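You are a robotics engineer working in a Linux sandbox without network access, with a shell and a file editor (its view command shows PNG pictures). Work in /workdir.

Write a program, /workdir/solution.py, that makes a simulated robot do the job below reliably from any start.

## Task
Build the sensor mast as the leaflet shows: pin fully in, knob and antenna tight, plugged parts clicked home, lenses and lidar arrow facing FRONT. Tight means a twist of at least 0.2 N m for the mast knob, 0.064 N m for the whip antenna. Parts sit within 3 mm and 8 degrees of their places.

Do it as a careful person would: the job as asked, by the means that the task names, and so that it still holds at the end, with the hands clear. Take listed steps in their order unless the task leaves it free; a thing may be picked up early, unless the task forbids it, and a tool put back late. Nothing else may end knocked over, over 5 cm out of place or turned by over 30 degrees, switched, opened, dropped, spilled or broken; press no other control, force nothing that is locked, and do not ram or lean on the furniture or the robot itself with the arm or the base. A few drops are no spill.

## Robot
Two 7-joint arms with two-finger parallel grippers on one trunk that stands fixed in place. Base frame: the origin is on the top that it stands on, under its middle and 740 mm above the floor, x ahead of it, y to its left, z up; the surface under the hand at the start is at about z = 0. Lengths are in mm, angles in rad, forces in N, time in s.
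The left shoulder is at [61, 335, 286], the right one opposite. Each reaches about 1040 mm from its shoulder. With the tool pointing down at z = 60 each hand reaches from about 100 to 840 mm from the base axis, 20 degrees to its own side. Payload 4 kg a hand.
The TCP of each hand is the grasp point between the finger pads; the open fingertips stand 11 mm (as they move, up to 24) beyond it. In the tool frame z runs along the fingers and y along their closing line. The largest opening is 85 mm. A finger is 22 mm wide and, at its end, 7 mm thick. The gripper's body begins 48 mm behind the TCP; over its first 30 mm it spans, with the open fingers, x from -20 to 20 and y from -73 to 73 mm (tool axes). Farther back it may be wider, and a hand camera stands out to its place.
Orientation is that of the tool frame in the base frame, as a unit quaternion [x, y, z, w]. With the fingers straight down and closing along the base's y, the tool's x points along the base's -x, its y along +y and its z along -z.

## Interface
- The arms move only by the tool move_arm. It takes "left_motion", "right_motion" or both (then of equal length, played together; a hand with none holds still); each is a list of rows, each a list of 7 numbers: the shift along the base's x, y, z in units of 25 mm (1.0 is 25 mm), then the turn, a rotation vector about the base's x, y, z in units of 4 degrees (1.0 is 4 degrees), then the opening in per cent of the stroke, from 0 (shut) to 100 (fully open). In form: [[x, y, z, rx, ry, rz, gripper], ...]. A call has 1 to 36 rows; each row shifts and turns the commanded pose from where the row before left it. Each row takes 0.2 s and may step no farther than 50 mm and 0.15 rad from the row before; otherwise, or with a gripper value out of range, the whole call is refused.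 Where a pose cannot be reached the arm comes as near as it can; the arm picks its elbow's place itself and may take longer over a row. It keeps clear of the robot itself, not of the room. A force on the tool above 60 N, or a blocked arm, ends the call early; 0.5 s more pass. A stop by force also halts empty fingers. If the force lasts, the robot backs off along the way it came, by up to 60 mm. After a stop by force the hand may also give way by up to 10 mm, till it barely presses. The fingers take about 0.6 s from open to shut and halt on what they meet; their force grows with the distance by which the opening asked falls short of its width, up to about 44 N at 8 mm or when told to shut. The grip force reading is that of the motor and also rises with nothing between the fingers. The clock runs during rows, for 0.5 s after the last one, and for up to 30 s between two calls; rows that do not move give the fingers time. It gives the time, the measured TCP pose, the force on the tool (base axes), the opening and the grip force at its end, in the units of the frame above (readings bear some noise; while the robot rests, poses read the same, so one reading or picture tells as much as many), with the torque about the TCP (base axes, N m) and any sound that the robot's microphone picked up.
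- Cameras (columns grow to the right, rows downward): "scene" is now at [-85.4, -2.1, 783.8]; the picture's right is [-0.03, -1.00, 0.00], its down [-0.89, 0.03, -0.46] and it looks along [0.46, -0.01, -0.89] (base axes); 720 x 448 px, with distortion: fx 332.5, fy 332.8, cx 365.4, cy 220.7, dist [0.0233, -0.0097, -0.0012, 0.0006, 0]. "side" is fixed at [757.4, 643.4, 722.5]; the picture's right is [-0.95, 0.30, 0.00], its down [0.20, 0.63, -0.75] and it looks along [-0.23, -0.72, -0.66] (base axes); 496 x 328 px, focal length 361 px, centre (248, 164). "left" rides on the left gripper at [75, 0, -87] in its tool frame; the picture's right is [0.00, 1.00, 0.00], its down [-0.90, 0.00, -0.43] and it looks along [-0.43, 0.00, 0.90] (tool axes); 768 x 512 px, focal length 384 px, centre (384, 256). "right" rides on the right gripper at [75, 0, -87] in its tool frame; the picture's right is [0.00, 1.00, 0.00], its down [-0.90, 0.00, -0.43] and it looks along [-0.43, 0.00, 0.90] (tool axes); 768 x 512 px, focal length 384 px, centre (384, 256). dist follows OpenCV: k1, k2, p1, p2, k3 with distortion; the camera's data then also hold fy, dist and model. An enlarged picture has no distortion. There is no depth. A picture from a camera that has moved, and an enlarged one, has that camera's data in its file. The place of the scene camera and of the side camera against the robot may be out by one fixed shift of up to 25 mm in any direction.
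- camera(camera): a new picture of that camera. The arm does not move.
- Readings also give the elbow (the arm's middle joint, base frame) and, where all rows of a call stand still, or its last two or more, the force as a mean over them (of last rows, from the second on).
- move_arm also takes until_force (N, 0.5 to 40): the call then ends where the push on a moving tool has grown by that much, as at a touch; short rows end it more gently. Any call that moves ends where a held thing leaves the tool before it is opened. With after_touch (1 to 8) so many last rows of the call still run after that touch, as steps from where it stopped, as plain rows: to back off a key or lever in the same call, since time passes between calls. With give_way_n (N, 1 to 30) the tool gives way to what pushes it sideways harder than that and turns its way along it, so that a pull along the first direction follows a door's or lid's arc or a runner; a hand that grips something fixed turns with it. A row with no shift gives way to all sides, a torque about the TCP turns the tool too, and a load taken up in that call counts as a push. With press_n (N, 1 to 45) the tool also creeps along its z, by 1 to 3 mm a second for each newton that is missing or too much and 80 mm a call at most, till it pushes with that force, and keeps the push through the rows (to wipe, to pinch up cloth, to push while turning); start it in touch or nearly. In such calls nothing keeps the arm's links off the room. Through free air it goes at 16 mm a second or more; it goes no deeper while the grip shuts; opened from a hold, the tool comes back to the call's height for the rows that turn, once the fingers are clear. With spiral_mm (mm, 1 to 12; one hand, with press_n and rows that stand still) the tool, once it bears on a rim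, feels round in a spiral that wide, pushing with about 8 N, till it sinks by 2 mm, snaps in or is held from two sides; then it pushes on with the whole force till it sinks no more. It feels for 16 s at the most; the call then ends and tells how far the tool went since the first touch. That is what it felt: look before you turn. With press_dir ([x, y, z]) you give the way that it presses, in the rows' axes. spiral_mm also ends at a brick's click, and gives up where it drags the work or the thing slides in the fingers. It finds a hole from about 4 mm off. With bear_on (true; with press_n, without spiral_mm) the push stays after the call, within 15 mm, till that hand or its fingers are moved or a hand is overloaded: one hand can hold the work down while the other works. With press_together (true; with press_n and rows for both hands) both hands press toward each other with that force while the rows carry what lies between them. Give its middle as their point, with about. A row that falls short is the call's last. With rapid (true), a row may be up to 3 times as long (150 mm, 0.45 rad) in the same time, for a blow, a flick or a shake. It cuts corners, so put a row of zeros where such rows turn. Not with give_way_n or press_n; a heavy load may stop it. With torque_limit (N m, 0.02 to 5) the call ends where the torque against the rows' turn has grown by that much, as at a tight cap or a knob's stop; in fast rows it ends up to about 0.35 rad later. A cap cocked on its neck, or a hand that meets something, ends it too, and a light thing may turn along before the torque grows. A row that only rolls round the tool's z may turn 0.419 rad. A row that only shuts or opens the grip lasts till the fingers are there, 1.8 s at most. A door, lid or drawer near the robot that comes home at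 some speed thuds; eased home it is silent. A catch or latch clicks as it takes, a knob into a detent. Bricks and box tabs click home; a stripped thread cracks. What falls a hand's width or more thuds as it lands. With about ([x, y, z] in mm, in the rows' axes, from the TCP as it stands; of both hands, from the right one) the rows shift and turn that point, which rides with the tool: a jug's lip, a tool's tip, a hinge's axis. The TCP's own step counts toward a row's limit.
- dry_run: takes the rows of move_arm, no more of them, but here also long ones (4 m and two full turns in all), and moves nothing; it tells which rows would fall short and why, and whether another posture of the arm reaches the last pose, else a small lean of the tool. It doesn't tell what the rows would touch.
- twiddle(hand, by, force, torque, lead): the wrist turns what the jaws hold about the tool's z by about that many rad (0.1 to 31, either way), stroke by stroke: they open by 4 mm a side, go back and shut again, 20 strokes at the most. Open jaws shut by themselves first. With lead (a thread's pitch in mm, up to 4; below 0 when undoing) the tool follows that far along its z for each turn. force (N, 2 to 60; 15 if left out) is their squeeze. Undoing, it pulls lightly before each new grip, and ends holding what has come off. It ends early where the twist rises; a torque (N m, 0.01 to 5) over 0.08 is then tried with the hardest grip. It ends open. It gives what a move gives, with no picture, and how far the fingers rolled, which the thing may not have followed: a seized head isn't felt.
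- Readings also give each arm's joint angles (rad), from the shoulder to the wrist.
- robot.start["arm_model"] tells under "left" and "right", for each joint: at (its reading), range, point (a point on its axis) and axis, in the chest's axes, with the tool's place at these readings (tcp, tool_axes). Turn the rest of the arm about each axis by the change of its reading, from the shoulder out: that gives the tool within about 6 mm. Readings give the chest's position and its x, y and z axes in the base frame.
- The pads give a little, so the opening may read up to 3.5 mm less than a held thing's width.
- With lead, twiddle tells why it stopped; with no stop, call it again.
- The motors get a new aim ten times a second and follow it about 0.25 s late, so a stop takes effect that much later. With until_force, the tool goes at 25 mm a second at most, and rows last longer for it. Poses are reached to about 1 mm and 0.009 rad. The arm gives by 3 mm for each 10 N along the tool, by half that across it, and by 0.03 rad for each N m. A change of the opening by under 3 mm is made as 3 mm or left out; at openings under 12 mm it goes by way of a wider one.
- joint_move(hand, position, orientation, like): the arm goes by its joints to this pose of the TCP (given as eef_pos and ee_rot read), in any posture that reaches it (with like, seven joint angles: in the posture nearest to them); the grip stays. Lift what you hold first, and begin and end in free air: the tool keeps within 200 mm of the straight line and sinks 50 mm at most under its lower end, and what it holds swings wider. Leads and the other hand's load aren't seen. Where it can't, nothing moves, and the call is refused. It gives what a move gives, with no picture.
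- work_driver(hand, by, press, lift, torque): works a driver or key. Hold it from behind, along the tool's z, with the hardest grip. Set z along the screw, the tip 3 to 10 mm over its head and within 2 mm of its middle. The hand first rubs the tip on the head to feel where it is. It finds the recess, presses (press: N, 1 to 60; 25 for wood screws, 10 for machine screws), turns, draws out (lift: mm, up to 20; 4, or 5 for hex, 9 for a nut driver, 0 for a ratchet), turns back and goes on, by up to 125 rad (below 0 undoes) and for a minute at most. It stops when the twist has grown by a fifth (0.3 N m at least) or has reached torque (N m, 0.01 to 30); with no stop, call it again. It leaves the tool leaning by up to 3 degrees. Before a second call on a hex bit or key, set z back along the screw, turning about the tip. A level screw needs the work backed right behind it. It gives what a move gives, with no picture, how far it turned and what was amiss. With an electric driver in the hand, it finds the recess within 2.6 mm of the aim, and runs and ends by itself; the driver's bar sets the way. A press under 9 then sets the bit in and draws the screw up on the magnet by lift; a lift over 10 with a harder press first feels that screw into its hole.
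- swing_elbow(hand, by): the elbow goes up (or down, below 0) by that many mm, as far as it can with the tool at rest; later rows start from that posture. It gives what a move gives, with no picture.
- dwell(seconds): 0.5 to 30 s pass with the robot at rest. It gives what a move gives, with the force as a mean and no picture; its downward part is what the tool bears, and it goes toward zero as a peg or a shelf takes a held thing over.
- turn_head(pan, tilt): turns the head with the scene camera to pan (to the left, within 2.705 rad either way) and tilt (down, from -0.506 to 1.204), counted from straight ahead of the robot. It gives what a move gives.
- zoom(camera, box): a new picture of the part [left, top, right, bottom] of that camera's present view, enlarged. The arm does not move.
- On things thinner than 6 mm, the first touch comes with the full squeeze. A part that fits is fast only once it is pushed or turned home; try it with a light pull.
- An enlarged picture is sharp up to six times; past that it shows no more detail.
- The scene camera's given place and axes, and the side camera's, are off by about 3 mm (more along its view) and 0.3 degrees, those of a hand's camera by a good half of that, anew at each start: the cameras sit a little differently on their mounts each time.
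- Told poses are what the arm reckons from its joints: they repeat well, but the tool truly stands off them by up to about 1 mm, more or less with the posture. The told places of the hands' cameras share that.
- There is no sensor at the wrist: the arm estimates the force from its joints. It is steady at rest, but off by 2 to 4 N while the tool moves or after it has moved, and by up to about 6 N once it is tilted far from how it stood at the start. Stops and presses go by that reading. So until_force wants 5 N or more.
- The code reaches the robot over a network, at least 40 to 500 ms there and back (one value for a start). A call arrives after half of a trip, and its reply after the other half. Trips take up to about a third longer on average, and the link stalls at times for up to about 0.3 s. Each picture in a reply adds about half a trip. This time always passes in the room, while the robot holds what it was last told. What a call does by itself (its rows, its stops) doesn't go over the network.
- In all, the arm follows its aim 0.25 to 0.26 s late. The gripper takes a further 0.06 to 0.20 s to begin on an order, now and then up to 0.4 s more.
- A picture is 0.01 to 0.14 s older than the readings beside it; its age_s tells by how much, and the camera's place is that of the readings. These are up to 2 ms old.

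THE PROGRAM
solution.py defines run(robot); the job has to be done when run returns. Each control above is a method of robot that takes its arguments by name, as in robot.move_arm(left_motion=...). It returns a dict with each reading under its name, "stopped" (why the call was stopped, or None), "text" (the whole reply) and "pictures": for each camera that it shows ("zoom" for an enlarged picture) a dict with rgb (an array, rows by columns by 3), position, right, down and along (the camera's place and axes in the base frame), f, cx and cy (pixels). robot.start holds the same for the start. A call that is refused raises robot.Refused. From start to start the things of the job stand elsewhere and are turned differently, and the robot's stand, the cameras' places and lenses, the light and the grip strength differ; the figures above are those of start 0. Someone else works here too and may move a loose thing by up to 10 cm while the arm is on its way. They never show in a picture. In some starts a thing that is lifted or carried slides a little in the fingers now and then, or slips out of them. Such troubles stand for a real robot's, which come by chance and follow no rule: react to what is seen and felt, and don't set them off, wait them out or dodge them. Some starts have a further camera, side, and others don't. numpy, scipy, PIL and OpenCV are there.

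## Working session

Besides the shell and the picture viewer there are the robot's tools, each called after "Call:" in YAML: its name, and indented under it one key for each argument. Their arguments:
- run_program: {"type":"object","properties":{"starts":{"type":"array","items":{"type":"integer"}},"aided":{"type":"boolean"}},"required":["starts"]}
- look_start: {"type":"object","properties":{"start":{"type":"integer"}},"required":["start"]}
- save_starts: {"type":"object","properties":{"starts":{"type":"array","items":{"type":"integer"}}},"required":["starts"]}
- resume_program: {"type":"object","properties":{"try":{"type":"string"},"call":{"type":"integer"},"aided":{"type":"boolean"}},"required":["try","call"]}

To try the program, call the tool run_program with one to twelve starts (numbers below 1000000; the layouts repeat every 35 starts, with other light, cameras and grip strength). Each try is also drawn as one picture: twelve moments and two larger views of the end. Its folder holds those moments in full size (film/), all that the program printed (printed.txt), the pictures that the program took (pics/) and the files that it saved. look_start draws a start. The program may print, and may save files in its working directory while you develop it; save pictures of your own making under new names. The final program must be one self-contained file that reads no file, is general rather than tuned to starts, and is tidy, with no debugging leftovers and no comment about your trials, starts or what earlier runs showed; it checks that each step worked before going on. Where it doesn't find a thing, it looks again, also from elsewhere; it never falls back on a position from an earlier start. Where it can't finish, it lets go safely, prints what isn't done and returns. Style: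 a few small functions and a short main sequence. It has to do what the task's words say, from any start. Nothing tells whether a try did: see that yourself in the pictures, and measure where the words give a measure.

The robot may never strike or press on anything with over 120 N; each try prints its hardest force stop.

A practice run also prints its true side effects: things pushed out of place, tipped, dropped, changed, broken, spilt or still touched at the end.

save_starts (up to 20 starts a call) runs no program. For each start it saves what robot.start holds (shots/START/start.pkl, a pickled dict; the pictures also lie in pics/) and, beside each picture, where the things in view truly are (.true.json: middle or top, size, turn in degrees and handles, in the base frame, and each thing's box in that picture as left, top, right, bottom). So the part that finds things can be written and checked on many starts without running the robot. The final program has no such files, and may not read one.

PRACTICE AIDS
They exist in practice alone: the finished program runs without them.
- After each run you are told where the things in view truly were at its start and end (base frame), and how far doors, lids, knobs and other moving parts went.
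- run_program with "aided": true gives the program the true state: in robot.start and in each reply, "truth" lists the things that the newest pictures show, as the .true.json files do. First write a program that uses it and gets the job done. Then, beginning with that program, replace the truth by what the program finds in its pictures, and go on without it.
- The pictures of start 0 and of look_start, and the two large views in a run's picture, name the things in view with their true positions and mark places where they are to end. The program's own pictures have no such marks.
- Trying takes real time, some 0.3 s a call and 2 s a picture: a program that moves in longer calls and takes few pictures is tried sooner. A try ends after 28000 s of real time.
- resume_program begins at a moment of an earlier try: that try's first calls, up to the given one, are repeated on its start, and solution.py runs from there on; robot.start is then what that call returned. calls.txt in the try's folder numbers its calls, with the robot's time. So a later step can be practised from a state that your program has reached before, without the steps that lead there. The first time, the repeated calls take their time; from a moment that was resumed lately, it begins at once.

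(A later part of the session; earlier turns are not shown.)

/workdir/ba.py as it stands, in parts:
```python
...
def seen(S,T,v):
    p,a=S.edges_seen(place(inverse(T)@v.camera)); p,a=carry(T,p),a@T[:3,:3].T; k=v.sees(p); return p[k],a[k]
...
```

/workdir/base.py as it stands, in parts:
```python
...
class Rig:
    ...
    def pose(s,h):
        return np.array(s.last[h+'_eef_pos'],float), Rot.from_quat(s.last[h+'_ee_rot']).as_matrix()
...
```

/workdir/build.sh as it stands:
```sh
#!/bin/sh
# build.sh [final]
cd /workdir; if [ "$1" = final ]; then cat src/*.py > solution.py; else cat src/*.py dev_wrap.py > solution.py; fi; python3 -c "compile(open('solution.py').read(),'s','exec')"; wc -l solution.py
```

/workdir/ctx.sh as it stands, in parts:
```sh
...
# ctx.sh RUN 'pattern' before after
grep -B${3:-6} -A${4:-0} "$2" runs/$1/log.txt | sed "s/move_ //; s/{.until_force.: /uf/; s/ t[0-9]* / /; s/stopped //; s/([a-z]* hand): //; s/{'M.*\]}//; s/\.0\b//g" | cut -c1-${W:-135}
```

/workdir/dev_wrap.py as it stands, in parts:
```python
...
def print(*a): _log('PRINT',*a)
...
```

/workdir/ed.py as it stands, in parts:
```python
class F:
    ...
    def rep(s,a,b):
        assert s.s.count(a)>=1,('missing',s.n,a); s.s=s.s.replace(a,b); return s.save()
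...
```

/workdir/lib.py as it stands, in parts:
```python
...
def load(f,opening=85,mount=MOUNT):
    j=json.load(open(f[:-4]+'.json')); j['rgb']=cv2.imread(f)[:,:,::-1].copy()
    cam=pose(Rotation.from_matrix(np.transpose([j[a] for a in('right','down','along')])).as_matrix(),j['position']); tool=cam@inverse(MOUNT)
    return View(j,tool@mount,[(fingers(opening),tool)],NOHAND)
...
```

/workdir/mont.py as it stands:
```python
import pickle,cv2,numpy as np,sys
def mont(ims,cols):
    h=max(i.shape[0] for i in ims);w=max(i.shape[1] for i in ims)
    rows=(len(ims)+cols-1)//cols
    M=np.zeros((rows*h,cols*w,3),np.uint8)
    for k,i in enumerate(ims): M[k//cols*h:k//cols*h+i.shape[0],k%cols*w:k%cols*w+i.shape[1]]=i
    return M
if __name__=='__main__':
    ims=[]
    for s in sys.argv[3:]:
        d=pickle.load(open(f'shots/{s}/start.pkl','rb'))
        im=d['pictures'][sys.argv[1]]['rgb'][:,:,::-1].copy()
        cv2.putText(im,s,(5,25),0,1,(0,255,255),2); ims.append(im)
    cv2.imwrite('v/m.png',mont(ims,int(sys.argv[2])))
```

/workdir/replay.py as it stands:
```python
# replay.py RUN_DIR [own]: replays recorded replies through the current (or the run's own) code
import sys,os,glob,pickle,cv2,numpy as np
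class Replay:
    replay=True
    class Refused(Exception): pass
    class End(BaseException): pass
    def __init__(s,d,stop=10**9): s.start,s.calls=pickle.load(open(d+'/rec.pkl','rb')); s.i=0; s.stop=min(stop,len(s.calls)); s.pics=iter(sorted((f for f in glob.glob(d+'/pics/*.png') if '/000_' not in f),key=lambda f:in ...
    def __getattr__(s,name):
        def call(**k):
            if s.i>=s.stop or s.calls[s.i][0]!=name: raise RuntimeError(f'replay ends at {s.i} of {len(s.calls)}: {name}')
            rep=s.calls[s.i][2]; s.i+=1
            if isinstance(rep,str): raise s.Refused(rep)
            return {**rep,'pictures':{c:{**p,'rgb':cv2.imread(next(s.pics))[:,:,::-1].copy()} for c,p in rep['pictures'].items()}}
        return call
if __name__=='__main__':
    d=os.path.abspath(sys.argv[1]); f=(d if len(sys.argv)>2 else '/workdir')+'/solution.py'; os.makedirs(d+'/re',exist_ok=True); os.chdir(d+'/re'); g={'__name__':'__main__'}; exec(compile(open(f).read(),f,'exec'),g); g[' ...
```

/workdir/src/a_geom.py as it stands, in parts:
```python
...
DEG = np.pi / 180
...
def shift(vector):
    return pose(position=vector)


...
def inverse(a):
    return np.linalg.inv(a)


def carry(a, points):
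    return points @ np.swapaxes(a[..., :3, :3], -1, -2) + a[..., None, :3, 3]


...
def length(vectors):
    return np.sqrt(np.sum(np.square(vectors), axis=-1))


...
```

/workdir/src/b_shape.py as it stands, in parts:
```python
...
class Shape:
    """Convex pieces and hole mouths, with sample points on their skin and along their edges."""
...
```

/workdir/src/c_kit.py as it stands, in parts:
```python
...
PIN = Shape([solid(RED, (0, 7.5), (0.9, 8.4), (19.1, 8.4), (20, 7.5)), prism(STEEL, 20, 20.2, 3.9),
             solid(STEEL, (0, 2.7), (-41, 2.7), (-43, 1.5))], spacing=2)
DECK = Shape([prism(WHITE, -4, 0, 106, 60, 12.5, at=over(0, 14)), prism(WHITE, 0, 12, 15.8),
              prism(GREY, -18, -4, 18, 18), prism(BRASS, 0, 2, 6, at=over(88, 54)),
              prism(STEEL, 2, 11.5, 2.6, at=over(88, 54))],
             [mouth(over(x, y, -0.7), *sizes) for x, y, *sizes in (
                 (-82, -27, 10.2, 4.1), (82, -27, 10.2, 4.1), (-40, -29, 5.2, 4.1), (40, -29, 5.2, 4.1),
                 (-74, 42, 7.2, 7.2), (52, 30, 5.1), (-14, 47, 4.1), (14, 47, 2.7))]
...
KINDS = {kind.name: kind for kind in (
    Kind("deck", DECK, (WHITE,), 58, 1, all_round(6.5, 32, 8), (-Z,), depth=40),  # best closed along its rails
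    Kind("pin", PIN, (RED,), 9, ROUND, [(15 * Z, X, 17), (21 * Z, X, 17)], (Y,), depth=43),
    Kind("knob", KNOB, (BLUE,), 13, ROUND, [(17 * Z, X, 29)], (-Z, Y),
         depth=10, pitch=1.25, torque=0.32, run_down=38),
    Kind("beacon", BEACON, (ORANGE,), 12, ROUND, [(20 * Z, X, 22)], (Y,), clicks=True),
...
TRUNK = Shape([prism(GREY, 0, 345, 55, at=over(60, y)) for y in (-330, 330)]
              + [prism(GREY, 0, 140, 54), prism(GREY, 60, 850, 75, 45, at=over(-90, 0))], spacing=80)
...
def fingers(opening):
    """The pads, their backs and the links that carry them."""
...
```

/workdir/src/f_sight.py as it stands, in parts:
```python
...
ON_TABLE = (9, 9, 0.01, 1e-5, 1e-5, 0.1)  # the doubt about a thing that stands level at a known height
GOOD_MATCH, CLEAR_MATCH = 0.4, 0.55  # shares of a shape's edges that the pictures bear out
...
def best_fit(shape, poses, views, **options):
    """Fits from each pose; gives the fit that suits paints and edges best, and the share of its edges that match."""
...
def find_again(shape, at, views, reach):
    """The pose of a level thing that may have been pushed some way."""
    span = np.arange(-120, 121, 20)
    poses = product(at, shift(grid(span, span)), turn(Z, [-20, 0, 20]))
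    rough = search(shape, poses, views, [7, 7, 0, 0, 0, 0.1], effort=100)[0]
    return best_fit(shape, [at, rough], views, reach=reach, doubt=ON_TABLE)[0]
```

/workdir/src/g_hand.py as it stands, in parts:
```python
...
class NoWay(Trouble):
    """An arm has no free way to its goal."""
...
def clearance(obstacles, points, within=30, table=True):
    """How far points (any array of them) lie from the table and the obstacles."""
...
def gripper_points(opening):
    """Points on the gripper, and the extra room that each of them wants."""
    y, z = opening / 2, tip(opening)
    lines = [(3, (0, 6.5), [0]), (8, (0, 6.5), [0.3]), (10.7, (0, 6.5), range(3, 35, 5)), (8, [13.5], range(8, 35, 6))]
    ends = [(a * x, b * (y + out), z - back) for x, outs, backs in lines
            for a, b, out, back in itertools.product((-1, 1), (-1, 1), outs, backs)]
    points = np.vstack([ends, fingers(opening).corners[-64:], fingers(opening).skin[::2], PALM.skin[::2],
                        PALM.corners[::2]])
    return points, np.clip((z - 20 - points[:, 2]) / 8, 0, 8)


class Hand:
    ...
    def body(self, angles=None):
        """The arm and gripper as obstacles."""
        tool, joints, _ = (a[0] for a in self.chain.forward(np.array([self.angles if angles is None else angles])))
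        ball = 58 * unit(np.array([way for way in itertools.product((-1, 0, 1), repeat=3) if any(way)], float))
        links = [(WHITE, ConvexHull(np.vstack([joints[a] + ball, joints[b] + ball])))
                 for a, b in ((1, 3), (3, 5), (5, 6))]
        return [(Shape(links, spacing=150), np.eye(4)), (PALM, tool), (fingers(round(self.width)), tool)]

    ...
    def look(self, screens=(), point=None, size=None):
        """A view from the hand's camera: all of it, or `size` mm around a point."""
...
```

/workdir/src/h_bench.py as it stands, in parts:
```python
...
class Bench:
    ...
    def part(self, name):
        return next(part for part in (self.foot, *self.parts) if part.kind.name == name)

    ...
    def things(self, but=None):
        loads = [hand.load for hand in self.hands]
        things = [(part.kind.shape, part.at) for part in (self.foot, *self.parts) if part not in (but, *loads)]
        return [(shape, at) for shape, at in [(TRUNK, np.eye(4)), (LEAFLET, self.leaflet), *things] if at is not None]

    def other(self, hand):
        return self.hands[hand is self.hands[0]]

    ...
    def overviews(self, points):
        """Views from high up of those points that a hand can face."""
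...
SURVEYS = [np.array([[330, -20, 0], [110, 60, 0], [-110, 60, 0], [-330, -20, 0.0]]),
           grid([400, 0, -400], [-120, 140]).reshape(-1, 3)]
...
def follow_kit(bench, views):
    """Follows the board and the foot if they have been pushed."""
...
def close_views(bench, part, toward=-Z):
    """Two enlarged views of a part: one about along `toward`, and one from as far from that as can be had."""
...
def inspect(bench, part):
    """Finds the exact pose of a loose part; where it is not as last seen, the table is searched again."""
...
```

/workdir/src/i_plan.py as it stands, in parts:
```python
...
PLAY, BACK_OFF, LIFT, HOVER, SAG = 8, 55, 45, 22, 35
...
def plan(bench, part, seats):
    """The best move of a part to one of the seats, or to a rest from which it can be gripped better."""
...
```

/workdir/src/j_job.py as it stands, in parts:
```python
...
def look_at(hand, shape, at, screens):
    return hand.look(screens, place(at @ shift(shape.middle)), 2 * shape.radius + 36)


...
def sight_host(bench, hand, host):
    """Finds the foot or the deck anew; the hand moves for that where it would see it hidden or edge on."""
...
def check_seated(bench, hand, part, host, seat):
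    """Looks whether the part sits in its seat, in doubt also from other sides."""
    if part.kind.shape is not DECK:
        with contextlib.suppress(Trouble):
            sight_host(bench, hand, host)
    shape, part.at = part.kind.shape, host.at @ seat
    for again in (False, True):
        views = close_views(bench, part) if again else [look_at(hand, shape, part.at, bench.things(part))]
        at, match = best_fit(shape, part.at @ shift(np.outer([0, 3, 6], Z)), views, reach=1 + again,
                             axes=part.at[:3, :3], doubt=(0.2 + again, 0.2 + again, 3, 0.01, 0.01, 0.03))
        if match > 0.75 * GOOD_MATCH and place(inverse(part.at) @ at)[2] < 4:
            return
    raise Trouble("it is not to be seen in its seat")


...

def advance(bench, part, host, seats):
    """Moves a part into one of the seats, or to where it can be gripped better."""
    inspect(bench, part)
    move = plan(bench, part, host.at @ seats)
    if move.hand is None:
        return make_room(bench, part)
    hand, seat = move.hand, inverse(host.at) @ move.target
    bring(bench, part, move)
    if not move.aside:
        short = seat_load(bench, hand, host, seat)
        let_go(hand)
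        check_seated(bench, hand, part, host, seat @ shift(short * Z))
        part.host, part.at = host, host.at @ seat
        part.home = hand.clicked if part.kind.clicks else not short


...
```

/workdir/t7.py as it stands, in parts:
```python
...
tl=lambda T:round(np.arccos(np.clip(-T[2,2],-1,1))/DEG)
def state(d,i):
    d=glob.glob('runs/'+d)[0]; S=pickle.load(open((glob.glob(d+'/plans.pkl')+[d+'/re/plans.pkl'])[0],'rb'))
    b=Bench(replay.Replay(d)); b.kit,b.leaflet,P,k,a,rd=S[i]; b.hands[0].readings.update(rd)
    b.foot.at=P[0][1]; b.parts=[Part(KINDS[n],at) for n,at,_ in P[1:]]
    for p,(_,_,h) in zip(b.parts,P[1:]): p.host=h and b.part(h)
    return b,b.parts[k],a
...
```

```bash
cd /workdir && cat t7.py && cat src/b_shape.py | sed -n 1,135p && cat lib.py | head -30
```

```text
# cost breakdown of recorded plans: t7.py RUN index...
from lib import *
import lib,replay
tl=lambda T:round(np.arccos(np.clip(-T[2,2],-1,1))/DEG)
def state(d,i):
    d=glob.glob('runs/'+d)[0]; S=pickle.load(open((glob.glob(d+'/plans.pkl')+[d+'/re/plans.pkl'])[0],'rb'))
    b=Bench(replay.Replay(d)); b.kit,b.leaflet,P,k,a,rd=S[i]; b.hands[0].readings.update(rd)
    b.foot.at=P[0][1]; b.parts=[Part(KINDS[n],at) for n,at,_ in P[1:]]
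    for p,(_,_,h) in zip(b.parts,P[1:]): p.host=h and b.part(h)
    return b,b.parts[k],a
def why(b,p,m,out):
    if m.hand is None: return print('  none')
    g,w,c=grips(p.kind); i=np.argmin(np.abs(g-m.grip).sum((1,2))); A,B=p.at@m.twin@m.grip,m.target@m.grip; ob=b.obstacles(p); W=np.array([m.width])
    print(f'  {m.hand.name} {m.cost:.1f} w{m.width} bite {c[i]} tilt {tl(A)}/{tl(B)} tight {tightness(A[None],W,LIFT*Z,ob)[0]:.1f}/{tightness(B[None],W,out,ob)[0]:.1f} strain',m.hand.chain.strain(np.array([m.approach,m.arrival])),'toolz in part',m.grip[:3,2])
if __name__=='__main__':
  for i in sys.argv[2:]:
    b,p,a=state(sys.argv[1],int(i)); seats=a[0]; bm=best_move; print(p.kind.name,place(inverse(b.kit)@shift(p.middle)),'up in part',p.at[2,:3])
    def spy(part,s,e,*a):
        m=bm(part,s,e,*a); why(b,p,m,seats[0,:3,2]*(p.kind.depth+HOVER) if not a else LIFT*Z)
        if not a:
          for nm,st in(('start',s),('end',e)):
            for h in b.hands:
                c=st.costs[h].min(0); o=[j for j in np.argsort(c) if np.isfinite(c[j])]; seen=set(); t=[]
                for j in o:
                    k=(st.widths[j],*np.round(st.grips[j][:3,2],1))
                    if k not in seen: seen.add(k); t.append(f'w{k[0]}({k[1]:.1f},{k[2]:.1f},{k[3]:.1f}){c[j]:.1f}'.replace('0.','.').replace('-.0','0').replace('.0,','0,'))
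                print('    ',nm,h.name,len(t),*t[:7])
        return m
    lib.best_move=spy; plan(b,p,*a)
# ------------------------------------------------------------------ shapes

def ring(z, half_x, half_y=None, radius=0):
    """The outline of a rounded rectangle at height z, or of a circle where one size is given."""
    steps = np.linspace(0, 90, 7 if half_y is None else 5 if radius else 1)
    if half_y is None:
        half_y = radius = half_x
    angles = np.add.outer([0, 90, 180, 270], steps).ravel() * DEG
    corners = np.repeat([[1, 1], [-1, 1], [-1, -1], [1, -1]], len(steps), 0) * [half_x - radius, half_y - radius]
    return np.c_[corners + radius * np.c_[np.cos(angles), np.sin(angles)], np.full(len(angles), z)]


def solid(paint, *rings, at=np.eye(4)):
    """A convex piece that spans the given rings."""
    return paint, ConvexHull(carry(at, np.vstack([ring(*sizes) for sizes in rings])))


def prism(paint, low, high, *sizes, at=np.eye(4)):
    return solid(paint, (low, *sizes), (high, *sizes), at=at)


def mouth(at, *sizes):
    """The rim of a hole, as edges: start, end and the normals on their two sides."""
    rim = carry(at, ring(0, *sizes))
    return np.stack(np.broadcast_arrays(rim, np.roll(rim, -1, 0), at[:3, 2], at[:3, 2]), 1)


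def hull_edges(hull):
    face, corner = np.nonzero(hull.neighbors > np.arange(hull.nsimplex)[:, None])
    ends = [hull.points[hull.simplices[face, (corner + k) % 3]] for k in (1, 2)]
    edges = np.stack([*ends, hull.equations[face, :3], hull.equations[hull.neighbors[face, corner], :3]], 1)
    return edges[length(edges[:, 2] - edges[:, 3]) > 0.01]


def edge_samples(edges, spacing):
    """Points spread evenly along edges, each with its edge's direction and two normals."""
    run = np.r_[0, np.cumsum(length(edges[:, 1] - edges[:, 0]))]
    where = np.interp(np.arange(0.1, run[-1], spacing), run, np.arange(len(run)))
    start, end, left, right = np.swapaxes(edges[where.astype(int)], 0, 1)
    return np.stack([start + (end - start) * (where % 1)[:, None], unit(end - start), left, right], 1)


def hull_skin(hull, spacing):
    """Points spread evenly over a convex piece, with their normals."""
    a, b, c = np.swapaxes(hull.points[hull.simplices], 0, 1)
    area = np.cumsum(length(np.cross(b - a, c - a))) / 2
    index = np.arange(max(4, int(area[-1] / spacing ** 2))) + 0.5
    face = np.searchsorted(area, index / len(index) * area[-1])
    u, v = np.sqrt(index * 0.7549 % 1)[:, None], (index * 0.5698 % 1)[:, None]
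    return a[face] * (1 - u) + b[face] * u * (1 - v) + c[face] * u * v, hull.equations[face, :3]


class Shape:
    """Convex pieces and hole mouths, with sample points on their skin and along their edges."""

    def __init__(self, solids, mouths=(), spacing=2.5):
        self.pieces = [(np.unique(hull.equations.round(5), axis=0), hull.min_bound, hull.max_bound)
                       for _, hull in solids]
        self.corners = np.vstack([hull.points for _, hull in solids])
        self.middle = (self.corners.min(0) + self.corners.max(0)) / 2
        self.radius = length(self.corners - self.middle).max()
        self.solids, self.spacing = solids, spacing

        skins = [hull_skin(hull, spacing) for _, hull in solids]
        paints = np.concatenate([[paint] * len(points) for (paint, _), (points, _) in zip(solids, skins)])
        points, normals = (np.vstack(column) for column in zip(*skins))
        outside = self.distance(points + 0.05 * normals) > 0
        self.skin, self.normals, self.paints = points[outside], normals[outside], paints[outside]

        creases = edge_samples(np.vstack([hull_edges(hull) for _, hull in solids]), spacing / 2)
        self.edges = np.vstack([creases[self.distance(creases[:, 0]) > -0.05]]
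                               + [edge_samples(rims, spacing / 3) for rims in mouths])
        self.sunk = np.maximum(0, -self.distance(self.edges[:, 0]))

    def distance(self, points, within=40):
        """About how far points lie outside the shape: negative inside it, and `within` at the most."""
        out = np.full(len(points), float(within))
        index = np.flatnonzero(between(points, self.corners.min(0) - within, self.corners.max(0) + within))
        points = points[index]
        for faces, low, high in self.pieces:
            near = between(points, low - within, high + within)
            if near.any():
                by_faces = (faces[:, :3] @ points[near].T + faces[:, 3:]).max(0)
                by_box = length(points[near] - np.clip(points[near], low, high))
                by_both = np.where(by_box > 0, np.maximum(by_faces, by_box), by_faces)
                out[index[near]] = np.minimum(out[index[near]], by_both)
        return out

    def hides(self, eye, points):
        """Which points the shape hides from the eye; a piece never hides what lies within it."""
        hidden = np.zeros(len(points), bool)
        for faces, _, _ in self.pieces:
            here, there = faces[:, :3] @ points.T + faces[:, 3:] + 0.03, faces[:, :3] @ eye[:, None] + faces[:, 3:]
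            crossing = here / (here - there + 1e-12)
            enters = np.where(here > 0, np.where(there < 0, crossing, 2), 0).max(0)
            leaves = np.where((here <= 0) & (there > 0), crossing, 1).min(0)
            hidden |= (enters > 0) & (enters < leaves)
        return hidden

    def edges_seen(self, eye):
        """Points and directions of the outline, the creases and the rims that an eye sees."""
        points, along, left, right = np.swapaxes(self.edges, 0, 1)
        sight = unit(eye - points)
        a, b, bend = np.sum(sight * left, 1), np.sum(sight * right, 1), np.sum(left * right, 1)
        seen = np.flatnonzero((a * b < 0) | (np.maximum(a, b) > 0.15) & ((bend < 0.8) | (bend > 0.99999)))
        seen = seen[~self.hides(eye, points[seen] + 1.5 * self.sunk[seen, None] * left[seen])]
        return points[seen], along[seen]

    @cached_property
    def rough(self):
        return Shape(self.solids, spacing=2 * self.spacing)

    @cached_property
    def lies(self):
        """The ways in which the shape can rest on a level top, with its middle over the origin."""
        faces = ConvexHull(self.corners - self.middle).equations
        faces = faces[np.argsort(-faces[:, 3])]
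        faces = faces[~np.triu(faces[:, :3] @ faces[:, :3].T > 0.97, 1).any(0)]
        spins = [Rotation.align_vectors([-Z], [face[:3]])[0].as_matrix() for face in faces]
        return pose(spins, -faces[:, 3:] * Z) @ shift(-self.middle)

    @cached_property
    def uncovered(self):
        eyes = self.middle + (250 + 2 * self.radius) * DIRECTIONS
        return np.array([~self.hides(eye, self.skin) | (self.normals @ (eye - self.middle) < 0) for eye in eyes])

    def skin_seen(self, eyes):
        """The solid angle under which each eye sees each skin point."""
        sights = unit(eyes - self.middle)
        spread = sights * np.square(self.spacing / length(eyes - self.middle))[:, None]
        return np.maximum(0, np.float32(spread @ self.normals.T)) * self.uncovered[np.argmax(sights @ DIRECTIONS.T, 1)]


import glob,os,pickle,json,sys,time
for _f in sorted(glob.glob('/workdir/src/*.py')): exec(compile(open(_f).read(),_f,'exec'))
from mont import mont
np.set_printoptions(precision=2,suppress=True,linewidth=200)
def draw(shape,at,v,size=384,zoom=.58):
    im=(255*(np.clip(v.rgb[:,:,::-1],0,255)/255)**.7).astype('u1').copy()
    p,_=shape.edges_seen(place(inverse(at)@v.camera)); p=carry(at,p); px=v.project(p[v.sees(p)])
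    if len(px)<3: px=np.array([[0,0],[768,512.]])
    c=(px.min(0)+px.max(0))/2; r=(px.max(0)-px.min(0)).max()*zoom; k=size/2/r
    im=cv2.warpAffine(im,np.array([[k,0,size/2-k*c[0]],[0,k,size/2-k*c[1]]]),(size,size))
    for x,y in (px-c)*k+size/2: cv2.circle(im,(int(round(x)),int(round(y))),1,(255,0,255),-1)
    return im
NAMES={'square mast':'mast','lock pin':'pin','sensor deck':'deck','mast knob':'knob','whip antenna':'antenna','mast lidar':'lidar','status beacon':'beacon','position receiver':'receiver','head lamp':'lamp','mast camera':'camera'}
import types
@lru_cache(None)
def fake_hand(d,name):
    V=[View(dict(rgb=cv2.imread(f)[:,:,::-1],f=1,cx=0,cy=0),MOUNT) for f in sorted(glob.glob(f'{d}/pics/00?_{name}.png'))[:2]]
    return types.SimpleNamespace(cast=colour_cast(V))
NOHAND=types.SimpleNamespace(cast=np.zeros(3))
def load(f,opening=85,mount=MOUNT):
    j=json.load(open(f[:-4]+'.json')); j['rgb']=cv2.imread(f)[:,:,::-1].copy()
    cam=pose(Rotation.from_matrix(np.transpose([j[a] for a in('right','down','along')])).as_matrix(),j['position']); tool=cam@inverse(MOUNT)
    return View(j,tool@mount,[(fingers(opening),tool)],NOHAND)
def truth_of(s):
    out={}
    for f in glob.glob(f'/workdir/shots/{s%35}/pics/*.true.json'):
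        t=json.load(open(f))
        for x in (t if isinstance(t,list) else t['things']): out[(x['name'],tuple(x['centre']))]=x
    return list(out.values())
def label(im,t):
```

```bash
cd /workdir && cat > t43.py <<'E'
# dense clearance of the gripper at each release over the stand: t43.py RUNGLOB
from lib import *
import replay
@lru_cache(None)
def dense_pts(w):
    s=Shape(fingers(w).solids,spacing=1.5); return np.vstack([s.skin,s.edges[:,0]])
for d in sorted(glob.glob('runs/'+sys.argv[1])):
    if not os.path.exists(d+'/plans.pkl'): continue
    S=pickle.load(open(d+'/plans.pkl','rb')); st,calls=pickle.load(open(d+'/rec.pkl','rb')); out=[]
    for i,(n,k,r) in enumerate(calls):
        if not isinstance(r,dict) or 'press_n' not in k: continue
        if isinstance(calls[i+1][2],dict) and 'press_n' in calls[i+1][1]: continue
        h='left' if 'left_motion' in k else 'right'
        if r[h+'_grip_width']<3: continue
        j=i
        while 'press_n' in calls[j][1]: j-=1
        r0=calls[j][2]
        s=[s for s in S if s[5]['time']<r['time']][-1]; name=s[2][s[3]+1][0]
        ob=[(KINDS[nm].shape,at) for nm,at,host in s[2][1:] if host]
        T=pose(Rotation.from_quat(r0[h+'_ee_rot']).as_matrix(),r0[h+'_eef_pos']); w=round(r[h+'_grip_width']+PLAY)
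        if not ob: continue
        Ts=T@shift(np.outer([0,-5,-10,-20],Z))
        a=clearance(ob,carry(Ts,gripper_points(w)[0])).min(); b=clearance(ob,carry(Ts,dense_pts(w))).min()
        drift=length((np.array(r[h+'_eef_pos'])-r0[h+'_eef_pos'])[:2])
        if b<1.5 or a-b>2.5 and b<4: out.append(f'{name} tilt{np.arccos(-T[2,2])/DEG:.0f} sparse{a:.1f} dense{b:.1f} drift{drift:.1f}')
    print(d[5:],*out,sep=' | ',flush=True)
E
OMP_NUM_THREADS=1 python t43.py '03[025]_start*'
```

```text
030_start118
030_start122 | beacon tilt60 sparse-3.6 dense-3.8 drift3.7
030_start123
030_start124
030_start125
030_start126 | beacon tilt59 sparse1.6 dense1.5 drift2.6
030_start127
030_start128
030_start129 | camera tilt33 sparse2.7 dense-1.6 drift2.2
030_start130
030_start131
030_start132
032_start133
032_start134
032_start135
032_start136 | lamp tilt31 sparse1.1 dense0.7 drift2.4
032_start137
032_start138
032_start139
032_start140 | camera tilt32 sparse3.6 dense-1.3 drift2.4
032_start141 | beacon tilt60 sparse1.0 dense0.9 drift3.5 | camera tilt42 sparse2.1 dense-2.6 drift3.0
032_start142 | camera tilt41 sparse2.9 dense-2.1 drift2.7
032_start143 | beacon tilt60 sparse-3.5 dense-3.6 drift1.7
032_start144
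035_start156 | camera tilt31 sparse2.9 dense-1.4 drift2.5
035_start164 | camera tilt42 sparse2.6 dense-2.5 drift3.6
035_start199
```

```bash
cd /workdir && for r in 030_start122 032_start143; do n=$(grep -n "PLAN beacon" runs/$r/log.txt | tail -1 | cut -d: -f1); sed -n "$n,$((n+32))p" runs/$r/log.txt | sed "s/move_ //; s/{.until_force.: /uf/; s/ t[0-9]* / /; s/stopped //; s/([a-z]* hand): //; s/{'M.*\]}//; s/\.0\b//g" | cut -c1-150; echo; done
```

```text
PLAN beacon cost 6.4 left  w 22 tilts 34 60 tip [0 -2 19] cpu 4.2
  #217 l [0 0 0]  p [379.8 570 429.9] F [0 -0 -1] w 29.9  
  #218 r joint   p [379.7 -570.3 430.3] F [1 -1 -2] w 30.8  
  #219 l joint   p [395.7 348.3 430.7] F [-2 3 -2] w 29.9  
  #220 l joint   p [412 127.9 430.5] F [-2 3 -2] w 29.9  
  #221 l joint   p [427.9 -93.5 429.9] F [-0 0 -1] w 29.9  
  #222 l joint   p [443.6 -313.5 86.6] F [-1 1 0] w 29.9  
   fit80 last_look beacon m0.86 n206 d [-0.9 -0.3 -0] [0 0 -0.1] mid [487.6 -329.7 23] tilt [92]
  #224 l [9.7 -4.3 -16.5]  p [453.6 -318 70.8] F [-1 -0 -1] w 29.9  
  #225 l [18.4 -7.1 -28.9] uf14} p [471.4 -325.4 42.1] F [-1 1 -1] w 29.9  
  #226 l [0 0 0]  p [471.3 -325.5 42.1] F [-1 1 -1] w 21.6  
  #227 l [0 0 45] uf20} p [472.2 -325.4 87] F [0 1 -2] w 21.6  
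  #228 l joint   p [471.5 -325.3 264.6] F [-1 0 -0] w 21.6  
  #229 l joint   p [535.6 -197.2 278.4] F [1 -0 -2] w 21.6  
  #230 l joint   p [580.8 -130 263.9] F [1 -0 -1] w 21.6  
  #231 l joint   p [580.2 -129.7 173.4] F [1 -0 1] w 21.6  
  #232 l [0 0 70.7]  p [579.7 -130.1 244.6] F [-0 -1 0] w 21.6  
  #234 l [0 0 -70.7]  p [579.7 -130.7 173] F [1 2 -1] w 21.6  
   fit81 sight_host deck m0.67 n205 d [-6.4 -1.3 1] [0.1 -0.5 0.8] mid [578.7 -201.4 111.4] tilt [1]
   fit82 sight_load beacon m0.69 n229 d [0.1 -0.1 -0.2] [0.1 0.4 -0] mid [569.7 -148.1 157.2] tilt [0]
   fit83 sight_load beacon m0.70 n1 d [-0 0.1 0.2] [0.3 -0.2 -0.2] mid [569.8 -148.1 157.2] tilt [0]
  #236 l [-7.7 -1.2 -15.3]  p [571.6 -131.3 158.9] F [2 -1 0] w 21.6  
  #237 l [0.2 -0.1 -14] uf9} p [572.8 -131.1 147.8] F [2 1 4] w 21.6  
  #238 l [0 0 0] {'press_n': 12, 'press_dir': '[0 -0 -1]', 'give_way_n': 2} p [572.8 -128.7 146] F [1 2 12] w 21.6  
    TRUTH mast knob [593 -197 138] 96 2
  #239 l [0 0 0] {'press_n': 20, 'press_dir': '[0 -0 -1]', 'give_way_n': 2} p [573 -127.4 144.5] F [1 1 20] w 21.6  {'M': [0.34, 2.59, 18.21], 'heard'
  #240 l [0 0 0]  p [573 -127.7 144.4] F [1 -1 -0] w 29.9  
  #241 l [-0.4 0.4 13.9]  p [571.7 -126.4 143.8] F [4 -3 -1] w 29.7  
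  #242 l [23.3 42.2 26.5]  p [593.7 -83.8 169] F [1 -0 -1] w 29.9  
  #243 l [0 0 76.2]  p [593.7 -83.9 245.7] F [2 -2 -1] w 29.9  
  #245 l [0 0 -76.2]  p [593.9 -83.8 168.9] F [4 -0 -1] w 29.9  
   fit84 sight_host deck m0.66 n323 d [0.3 1.6 0.9] [-1.1 -0.3 -0.2] mid [579 -199.9 112.2] tilt [2]
   fit85 check_seated beacon m0.74 n1 d [-0.2 0.2 -0.7] [-0.6 0 0.1] mid [563 -146.9 129.1] tilt [2]

PLAN beacon cost 7.3 left  w 22 tilts 37 60 tip [0 -0 20] cpu 4.8
  #199 l [0 0 0]  p [380.1 569.9 430.1] F [0 0 -1] w 30.4  
  #200 r joint   p [472.8 -177.5 429.8] F [-0 -0 -2] w 55.6  
  #201 r joint   p [426.6 -372.8 430] F [0 1 -1] w 55.2  
  #202 r joint   p [379.4 -570.3 429.9] F [0 -0 -0] w 55.2  
  #203 l joint   p [530.3 380.5 255.1] F [1 2 0] w 30.4  
  #204 l joint   p [462.9 33 86.5] F [0 1 1] w 30.4  
   fit72 last_look beacon m0.88 n221 d [-1.1 -0.9 -0] [-0 0.1 -0] mid [507.2 56.9 23] tilt [92]
  #206 l [9.3 5.3 -15.9]  p [472.3 38.5 70.6] F [-0 1 0] w 30.4  
  #207 l [18.1 10.8 -28] uf14} p [490.8 49 42.5] F [-1 2 1] w 30.4  
  #208 l [0 0 0]  p [490.6 49 42.6] F [-0 2 2] w 22.1  
  #209 l [0 0 45] uf20} p [490.6 48.4 88.1] F [-1 1 -0] w 22.1  
  #210 l joint   p [489.7 48.6 335.4] F [-1 1 0] w 22.1  
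  #211 l joint   p [536.7 -30.1 341] F [-2 2 1] w 22.1  
  #212 l joint   p [570.4 -83.6 347] F [-1 2 -0] w 22.1  
  #213 l joint   p [580.5 -128.2 335.2] F [2 1 -3] w 22.1  
  #214 l joint   p [580.2 -128.8 175] F [2 0 -3] w 22.1  
   fit73 sight_host deck m0.77 n243 d [-4.8 0.3 -0.4] [0.2 -0.6 0.9] mid [579.7 -199.9 109.9] tilt [1]
   fit74 sight_load beacon m0.78 n215 d [-0.1 -0.4 0.2] [-0.5 0 -0.3] mid [569.2 -147.5 159] tilt [1]
   fit75 sight_load beacon m0.78 n1 d [0 -0.2 -1.1] [0.2 0.9 -0.5] mid [569.5 -147.2 159.9] tilt [1]
  #217 l [-6.5 -0.3 -17.4]  p [574.5 -128.4 158] F [2 0 -2] w 22.1  
  #218 l [0.2 -0 -14] uf9} p [574.2 -128.3 147.6] F [0 3 5] w 21.6  
  #219 l [0 0 0] {'press_n': 12, 'press_dir': '[0 -0.1 -1]', 'give_way_n': 2} p [574.6 -126.6 145.1] F [1 4 10] w 21.6  {'M': [0.54, 3.4, 9.87], 'hear
  #220 l [0 0 0]  p [574.6 -126.9 144.9] F [3 -0 -1] w 30  
  #221 l [-0.3 0.1 8.2]  p [573.2 -126.5 143.7] F [5 -1 -2] w 30  
  #222 l [23.2 42.1 26.7]  p [596.1 -85 170.7] F [3 -1 -3] w 30  
   fit76 sight_host deck m0.80 n308 d [-0.2 0.7 0] [-1 -0.2 -0] mid [579.5 -199.2 109.9] tilt [2]
   fit77 check_seated beacon m0.69 n1 d [0.3 -0.4 0.2] [-0.2 0.3 -0.5] mid [563.1 -146.4 127.9] tilt [2]
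  #225 l joint   p [593.9 46.2 170.4] F [3 -0 -2] w 30  
  #226 l joint   p [593 176.7 153.8] F [1 1 -0] w 30  
  #228 l joint   p [580.7 285.2 124.1] F [2 0 -2] w 30  
   fit78 settle receiver m0.86 n587 d [0 0 -0] [-0 0 0] mid [610 200.7 12.7] tilt [0]
   fit80 inspect receiver m0.86 n1 d [0.4 1.8 -0.5] [0.3 0.9 -0.1] mid [610 200.7 12.7] tilt [0]
```

```bash
cd /workdir && cat ed.py && python - <<'E'
from ed import F
F('g_hand').rep('''    lines = [(3, (0, 6.5), [0]), (8, (0, 6.5), [0.3]), (10.7, (0, 6.5), range(3, 35, 5)), (8, [13.5], range(8, 35, 6))]
''','''    lines = [(3, (0, 6.5), [0]), (8, (0, 6.5), [0.3]), (10.7, (0, 6.5), range(3, 35, 5)),
             (8, [13.5], range(8, 35, 6)), (2.7, [13.5], (8, 14, 23, 32))]
''')
F('f_sight').rep('''    """The pose of a level thing that may have been pushed some way."""''','''    """The pose of a level thing that may have been pushed some way; while it is hidden, the last one seen."""''')
F('f_sight').rep('''    return best_fit(shape, [at, rough], views, reach=reach, doubt=ON_TABLE)[0]
''','''    found, match = best_fit(shape, [at, rough], views, reach=reach, doubt=ON_TABLE)
    return found if match > GOOD_MATCH else at
''')
F('j_job').rep('''    """Looks whether the part sits in its seat, in doubt also from other sides."""
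    if part.kind.shape is not DECK:
        with contextlib.suppress(Trouble):
            sight_host(bench, hand, host)
    shape, part.at = part.kind.shape, host.at @ seat
    for again in (False, True):
        views = close_views(bench, part) if again else [look_at(hand, shape, part.at, bench.things(part))]
''','''    """Looks whether the part sits in its seat; in doubt it finds the stand anew and looks from other sides."""
    shape = part.kind.shape
    if shape is not DECK:
        with contextlib.suppress(Trouble):
            sight_host(bench, hand, host)
    for again in (False, True):
        if again:
            follow_kit(bench, bench.overviews(carry(bench.kit, SURVEYS[0][1:3])))
        part.at = host.at @ seat
        views = close_views(bench, part) if again else [look_at(hand, shape, part.at, bench.things(part))]
''')
F('j_job').rep('''def advance(bench, part, host, seats):
    """Moves a part into one of the seats, or to where it can be gripped better."""
    inspect(bench, part)
''','''def sits_in(part, seat):
    """Whether a part that needs no click or twist is in its seat already, as after a slip right over it."""
    kind, there = part.kind, inverse(seat) @ part.at
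    square = there[2, 2] > 0.98 and (there[0, 0] > 0.98 or kind.twins > 1)
    inside = length(there[:2, 3]) < 3 and abs(there[2, 3]) < (32 if kind.shape is PIN else 3)
    return square and inside and not (kind.clicks or kind.pitch)


def advance(bench, part, host, seats):
    """Moves a part into one of the seats, or to where it can be gripped better."""
    inspect(bench, part)
    if sits_in(part, host.at @ seats[0]):
        part.host, part.at, part.home = host, host.at @ seats[0], part.kind.shape is not PIN
        return
''')
E
diff -r src src_033 | head -80; grep -h "check_seated" runs/03[02]_start*/log.txt | awk '{print $3,$4}' | sort | awk '{m=substr($2,2); if(!($1 in lo)||m<lo[$1])lo[$1]=m; n[$1]++} END{for(k in lo)print k,lo[k],n[k]}'
```

```text
class F:
    def __init__(s,n): s.n=n if '.' in n else f'/workdir/src/{n}.py'; s.s=open(s.n).read()
    def rep(s,a,b):
        assert s.s.count(a)>=1,('missing',s.n,a); s.s=s.s.replace(a,b); return s.save()
    def cut(s,a,b,t):
        i=s.s.index(a); j=s.s.index(b,i+1) if b else len(s.s); s.s=s.s[:i]+t+s.s[j:]; return s.save()
    def save(s): open(s.n,'w').write(s.s); return s
diff -r src/f_sight.py src_033/f_sight.py
153c153
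<     """The pose of a level thing that may have been pushed some way; while it is hidden, the last one seen."""
---
>     """The pose of a level thing that may have been pushed some way."""
157,158c157
<     found, match = best_fit(shape, [at, rough], views, reach=reach, doubt=ON_TABLE)
<     return found if match > GOOD_MATCH else at
---
>     return best_fit(shape, [at, rough], views, reach=reach, doubt=ON_TABLE)[0]
diff -r src/g_hand.py src_033/g_hand.py
33,34c33
<     lines = [(3, (0, 6.5), [0]), (8, (0, 6.5), [0.3]), (10.7, (0, 6.5), range(3, 35, 5)),
<              (8, [13.5], range(8, 35, 6)), (2.7, [13.5], (8, 14, 23, 32))]
---
>     lines = [(3, (0, 6.5), [0]), (8, (0, 6.5), [0.3]), (10.7, (0, 6.5), range(3, 35, 5)), (8, [13.5], range(8, 35, 6))]
diff -r src/j_job.py src_033/j_job.py
248,250c248,249
<     """Looks whether the part sits in its seat; in doubt it finds the stand anew and looks from other sides."""
<     shape = part.kind.shape
<     if shape is not DECK:
---
>     """Looks whether the part sits in its seat, in doubt also from other sides."""
>     if part.kind.shape is not DECK:
252a252
>     shape, part.at = part.kind.shape, host.at @ seat
254,256d253
<         if again:
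<             follow_kit(bench, bench.overviews(carry(bench.kit, SURVEYS[0][1:3])))
<         part.at = host.at @ seat
290,297d286
< def sits_in(part, seat):
<     """Whether a part that needs no click or twist is in its seat already, as after a slip right over it."""
<     kind, there = part.kind, inverse(seat) @ part.at
<     square = there[2, 2] > 0.98 and (there[0, 0] > 0.98 or kind.twins > 1)
<     inside = length(there[:2, 3]) < 3 and abs(there[2, 3]) < (32 if kind.shape is PIN else 3)
<     return square and inside and not (kind.clicks or kind.pitch)
< 
< 
301,303d289
<     if sits_in(part, host.at @ seats[0]):
<         part.host, part.at, part.home = host, host.at @ seats[0], part.kind.shape is not PIN
<         return
camera 0.62 48
lidar 0.52 24
antenna 0.77 24
pin 0.64 24
deck 0.74 24
mast 0.65 24
knob 0.60 24
receiver 0.80 24
lamp 0.66 48
beacon 0.47 24
```

```bash
cd /workdir && python - <<'E'
from ed import F
F('h_bench').rep('''                views.append(hand.look([(TRUNK, np.eye(4)), *self.other(hand).body()]))
        return views
''','''                views.append(hand.look([(TRUNK, np.eye(4)), *self.other(hand).body()]))
        if not views:
            raise NoWay("no hand can look over the table")
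        return views
''')
E
cat > t44.py <<'E'
# plan costs with the present code against the logged ones: t44.py RUN...
from t7 import *
import re
for run in sys.argv[1:]:
    L=[l.split() for l in open(glob.glob('runs/'+run)[0]+'/log.txt') if l.startswith('PLAN')]; o=[]
    for i,l in enumerate(L):
        b,p,a=state(run,i); m=plan(b,p,*a)
        if abs(m.cost-float(l[3]))>0.35: o.append(f"{l[1]} {l[3]}{'A'*('ASIDE' in l)}->{m.cost:.1f}{'A'*m.aside} tilt{tl(m.target@m.grip) if m.hand else ''}")
    print(run,*o,sep=' | ',flush=True)
E
(OMP_NUM_THREADS=1 timeout 560 python t44.py 035_start164 035_start156 032_start141 032_start142 032_start133 > o1.txt 2>&1 &
OMP_NUM_THREADS=1 timeout 560 python t44.py 032_start140 030_start129 032_start136 032_start143 032_start137 > o2.txt 2>&1; wait); cat o1.txt o2.txt
```

```text
035_start164 | camera 2.8->3.8 tilt10
035_start156
032_start141 | camera 3.5->3.9 tilt1
032_start142 | camera 3.5->4.1 tilt20
032_start133
032_start140 | lamp 8.3A->7.9A tilt10 | camera 4.0->4.6 tilt2
030_start129
032_start136
032_start143
032_start137
```

```bash
cd /workdir && ./build.sh && rm -rf src_036 && cp -r src src_036
```

```text
1907 solution.py
```

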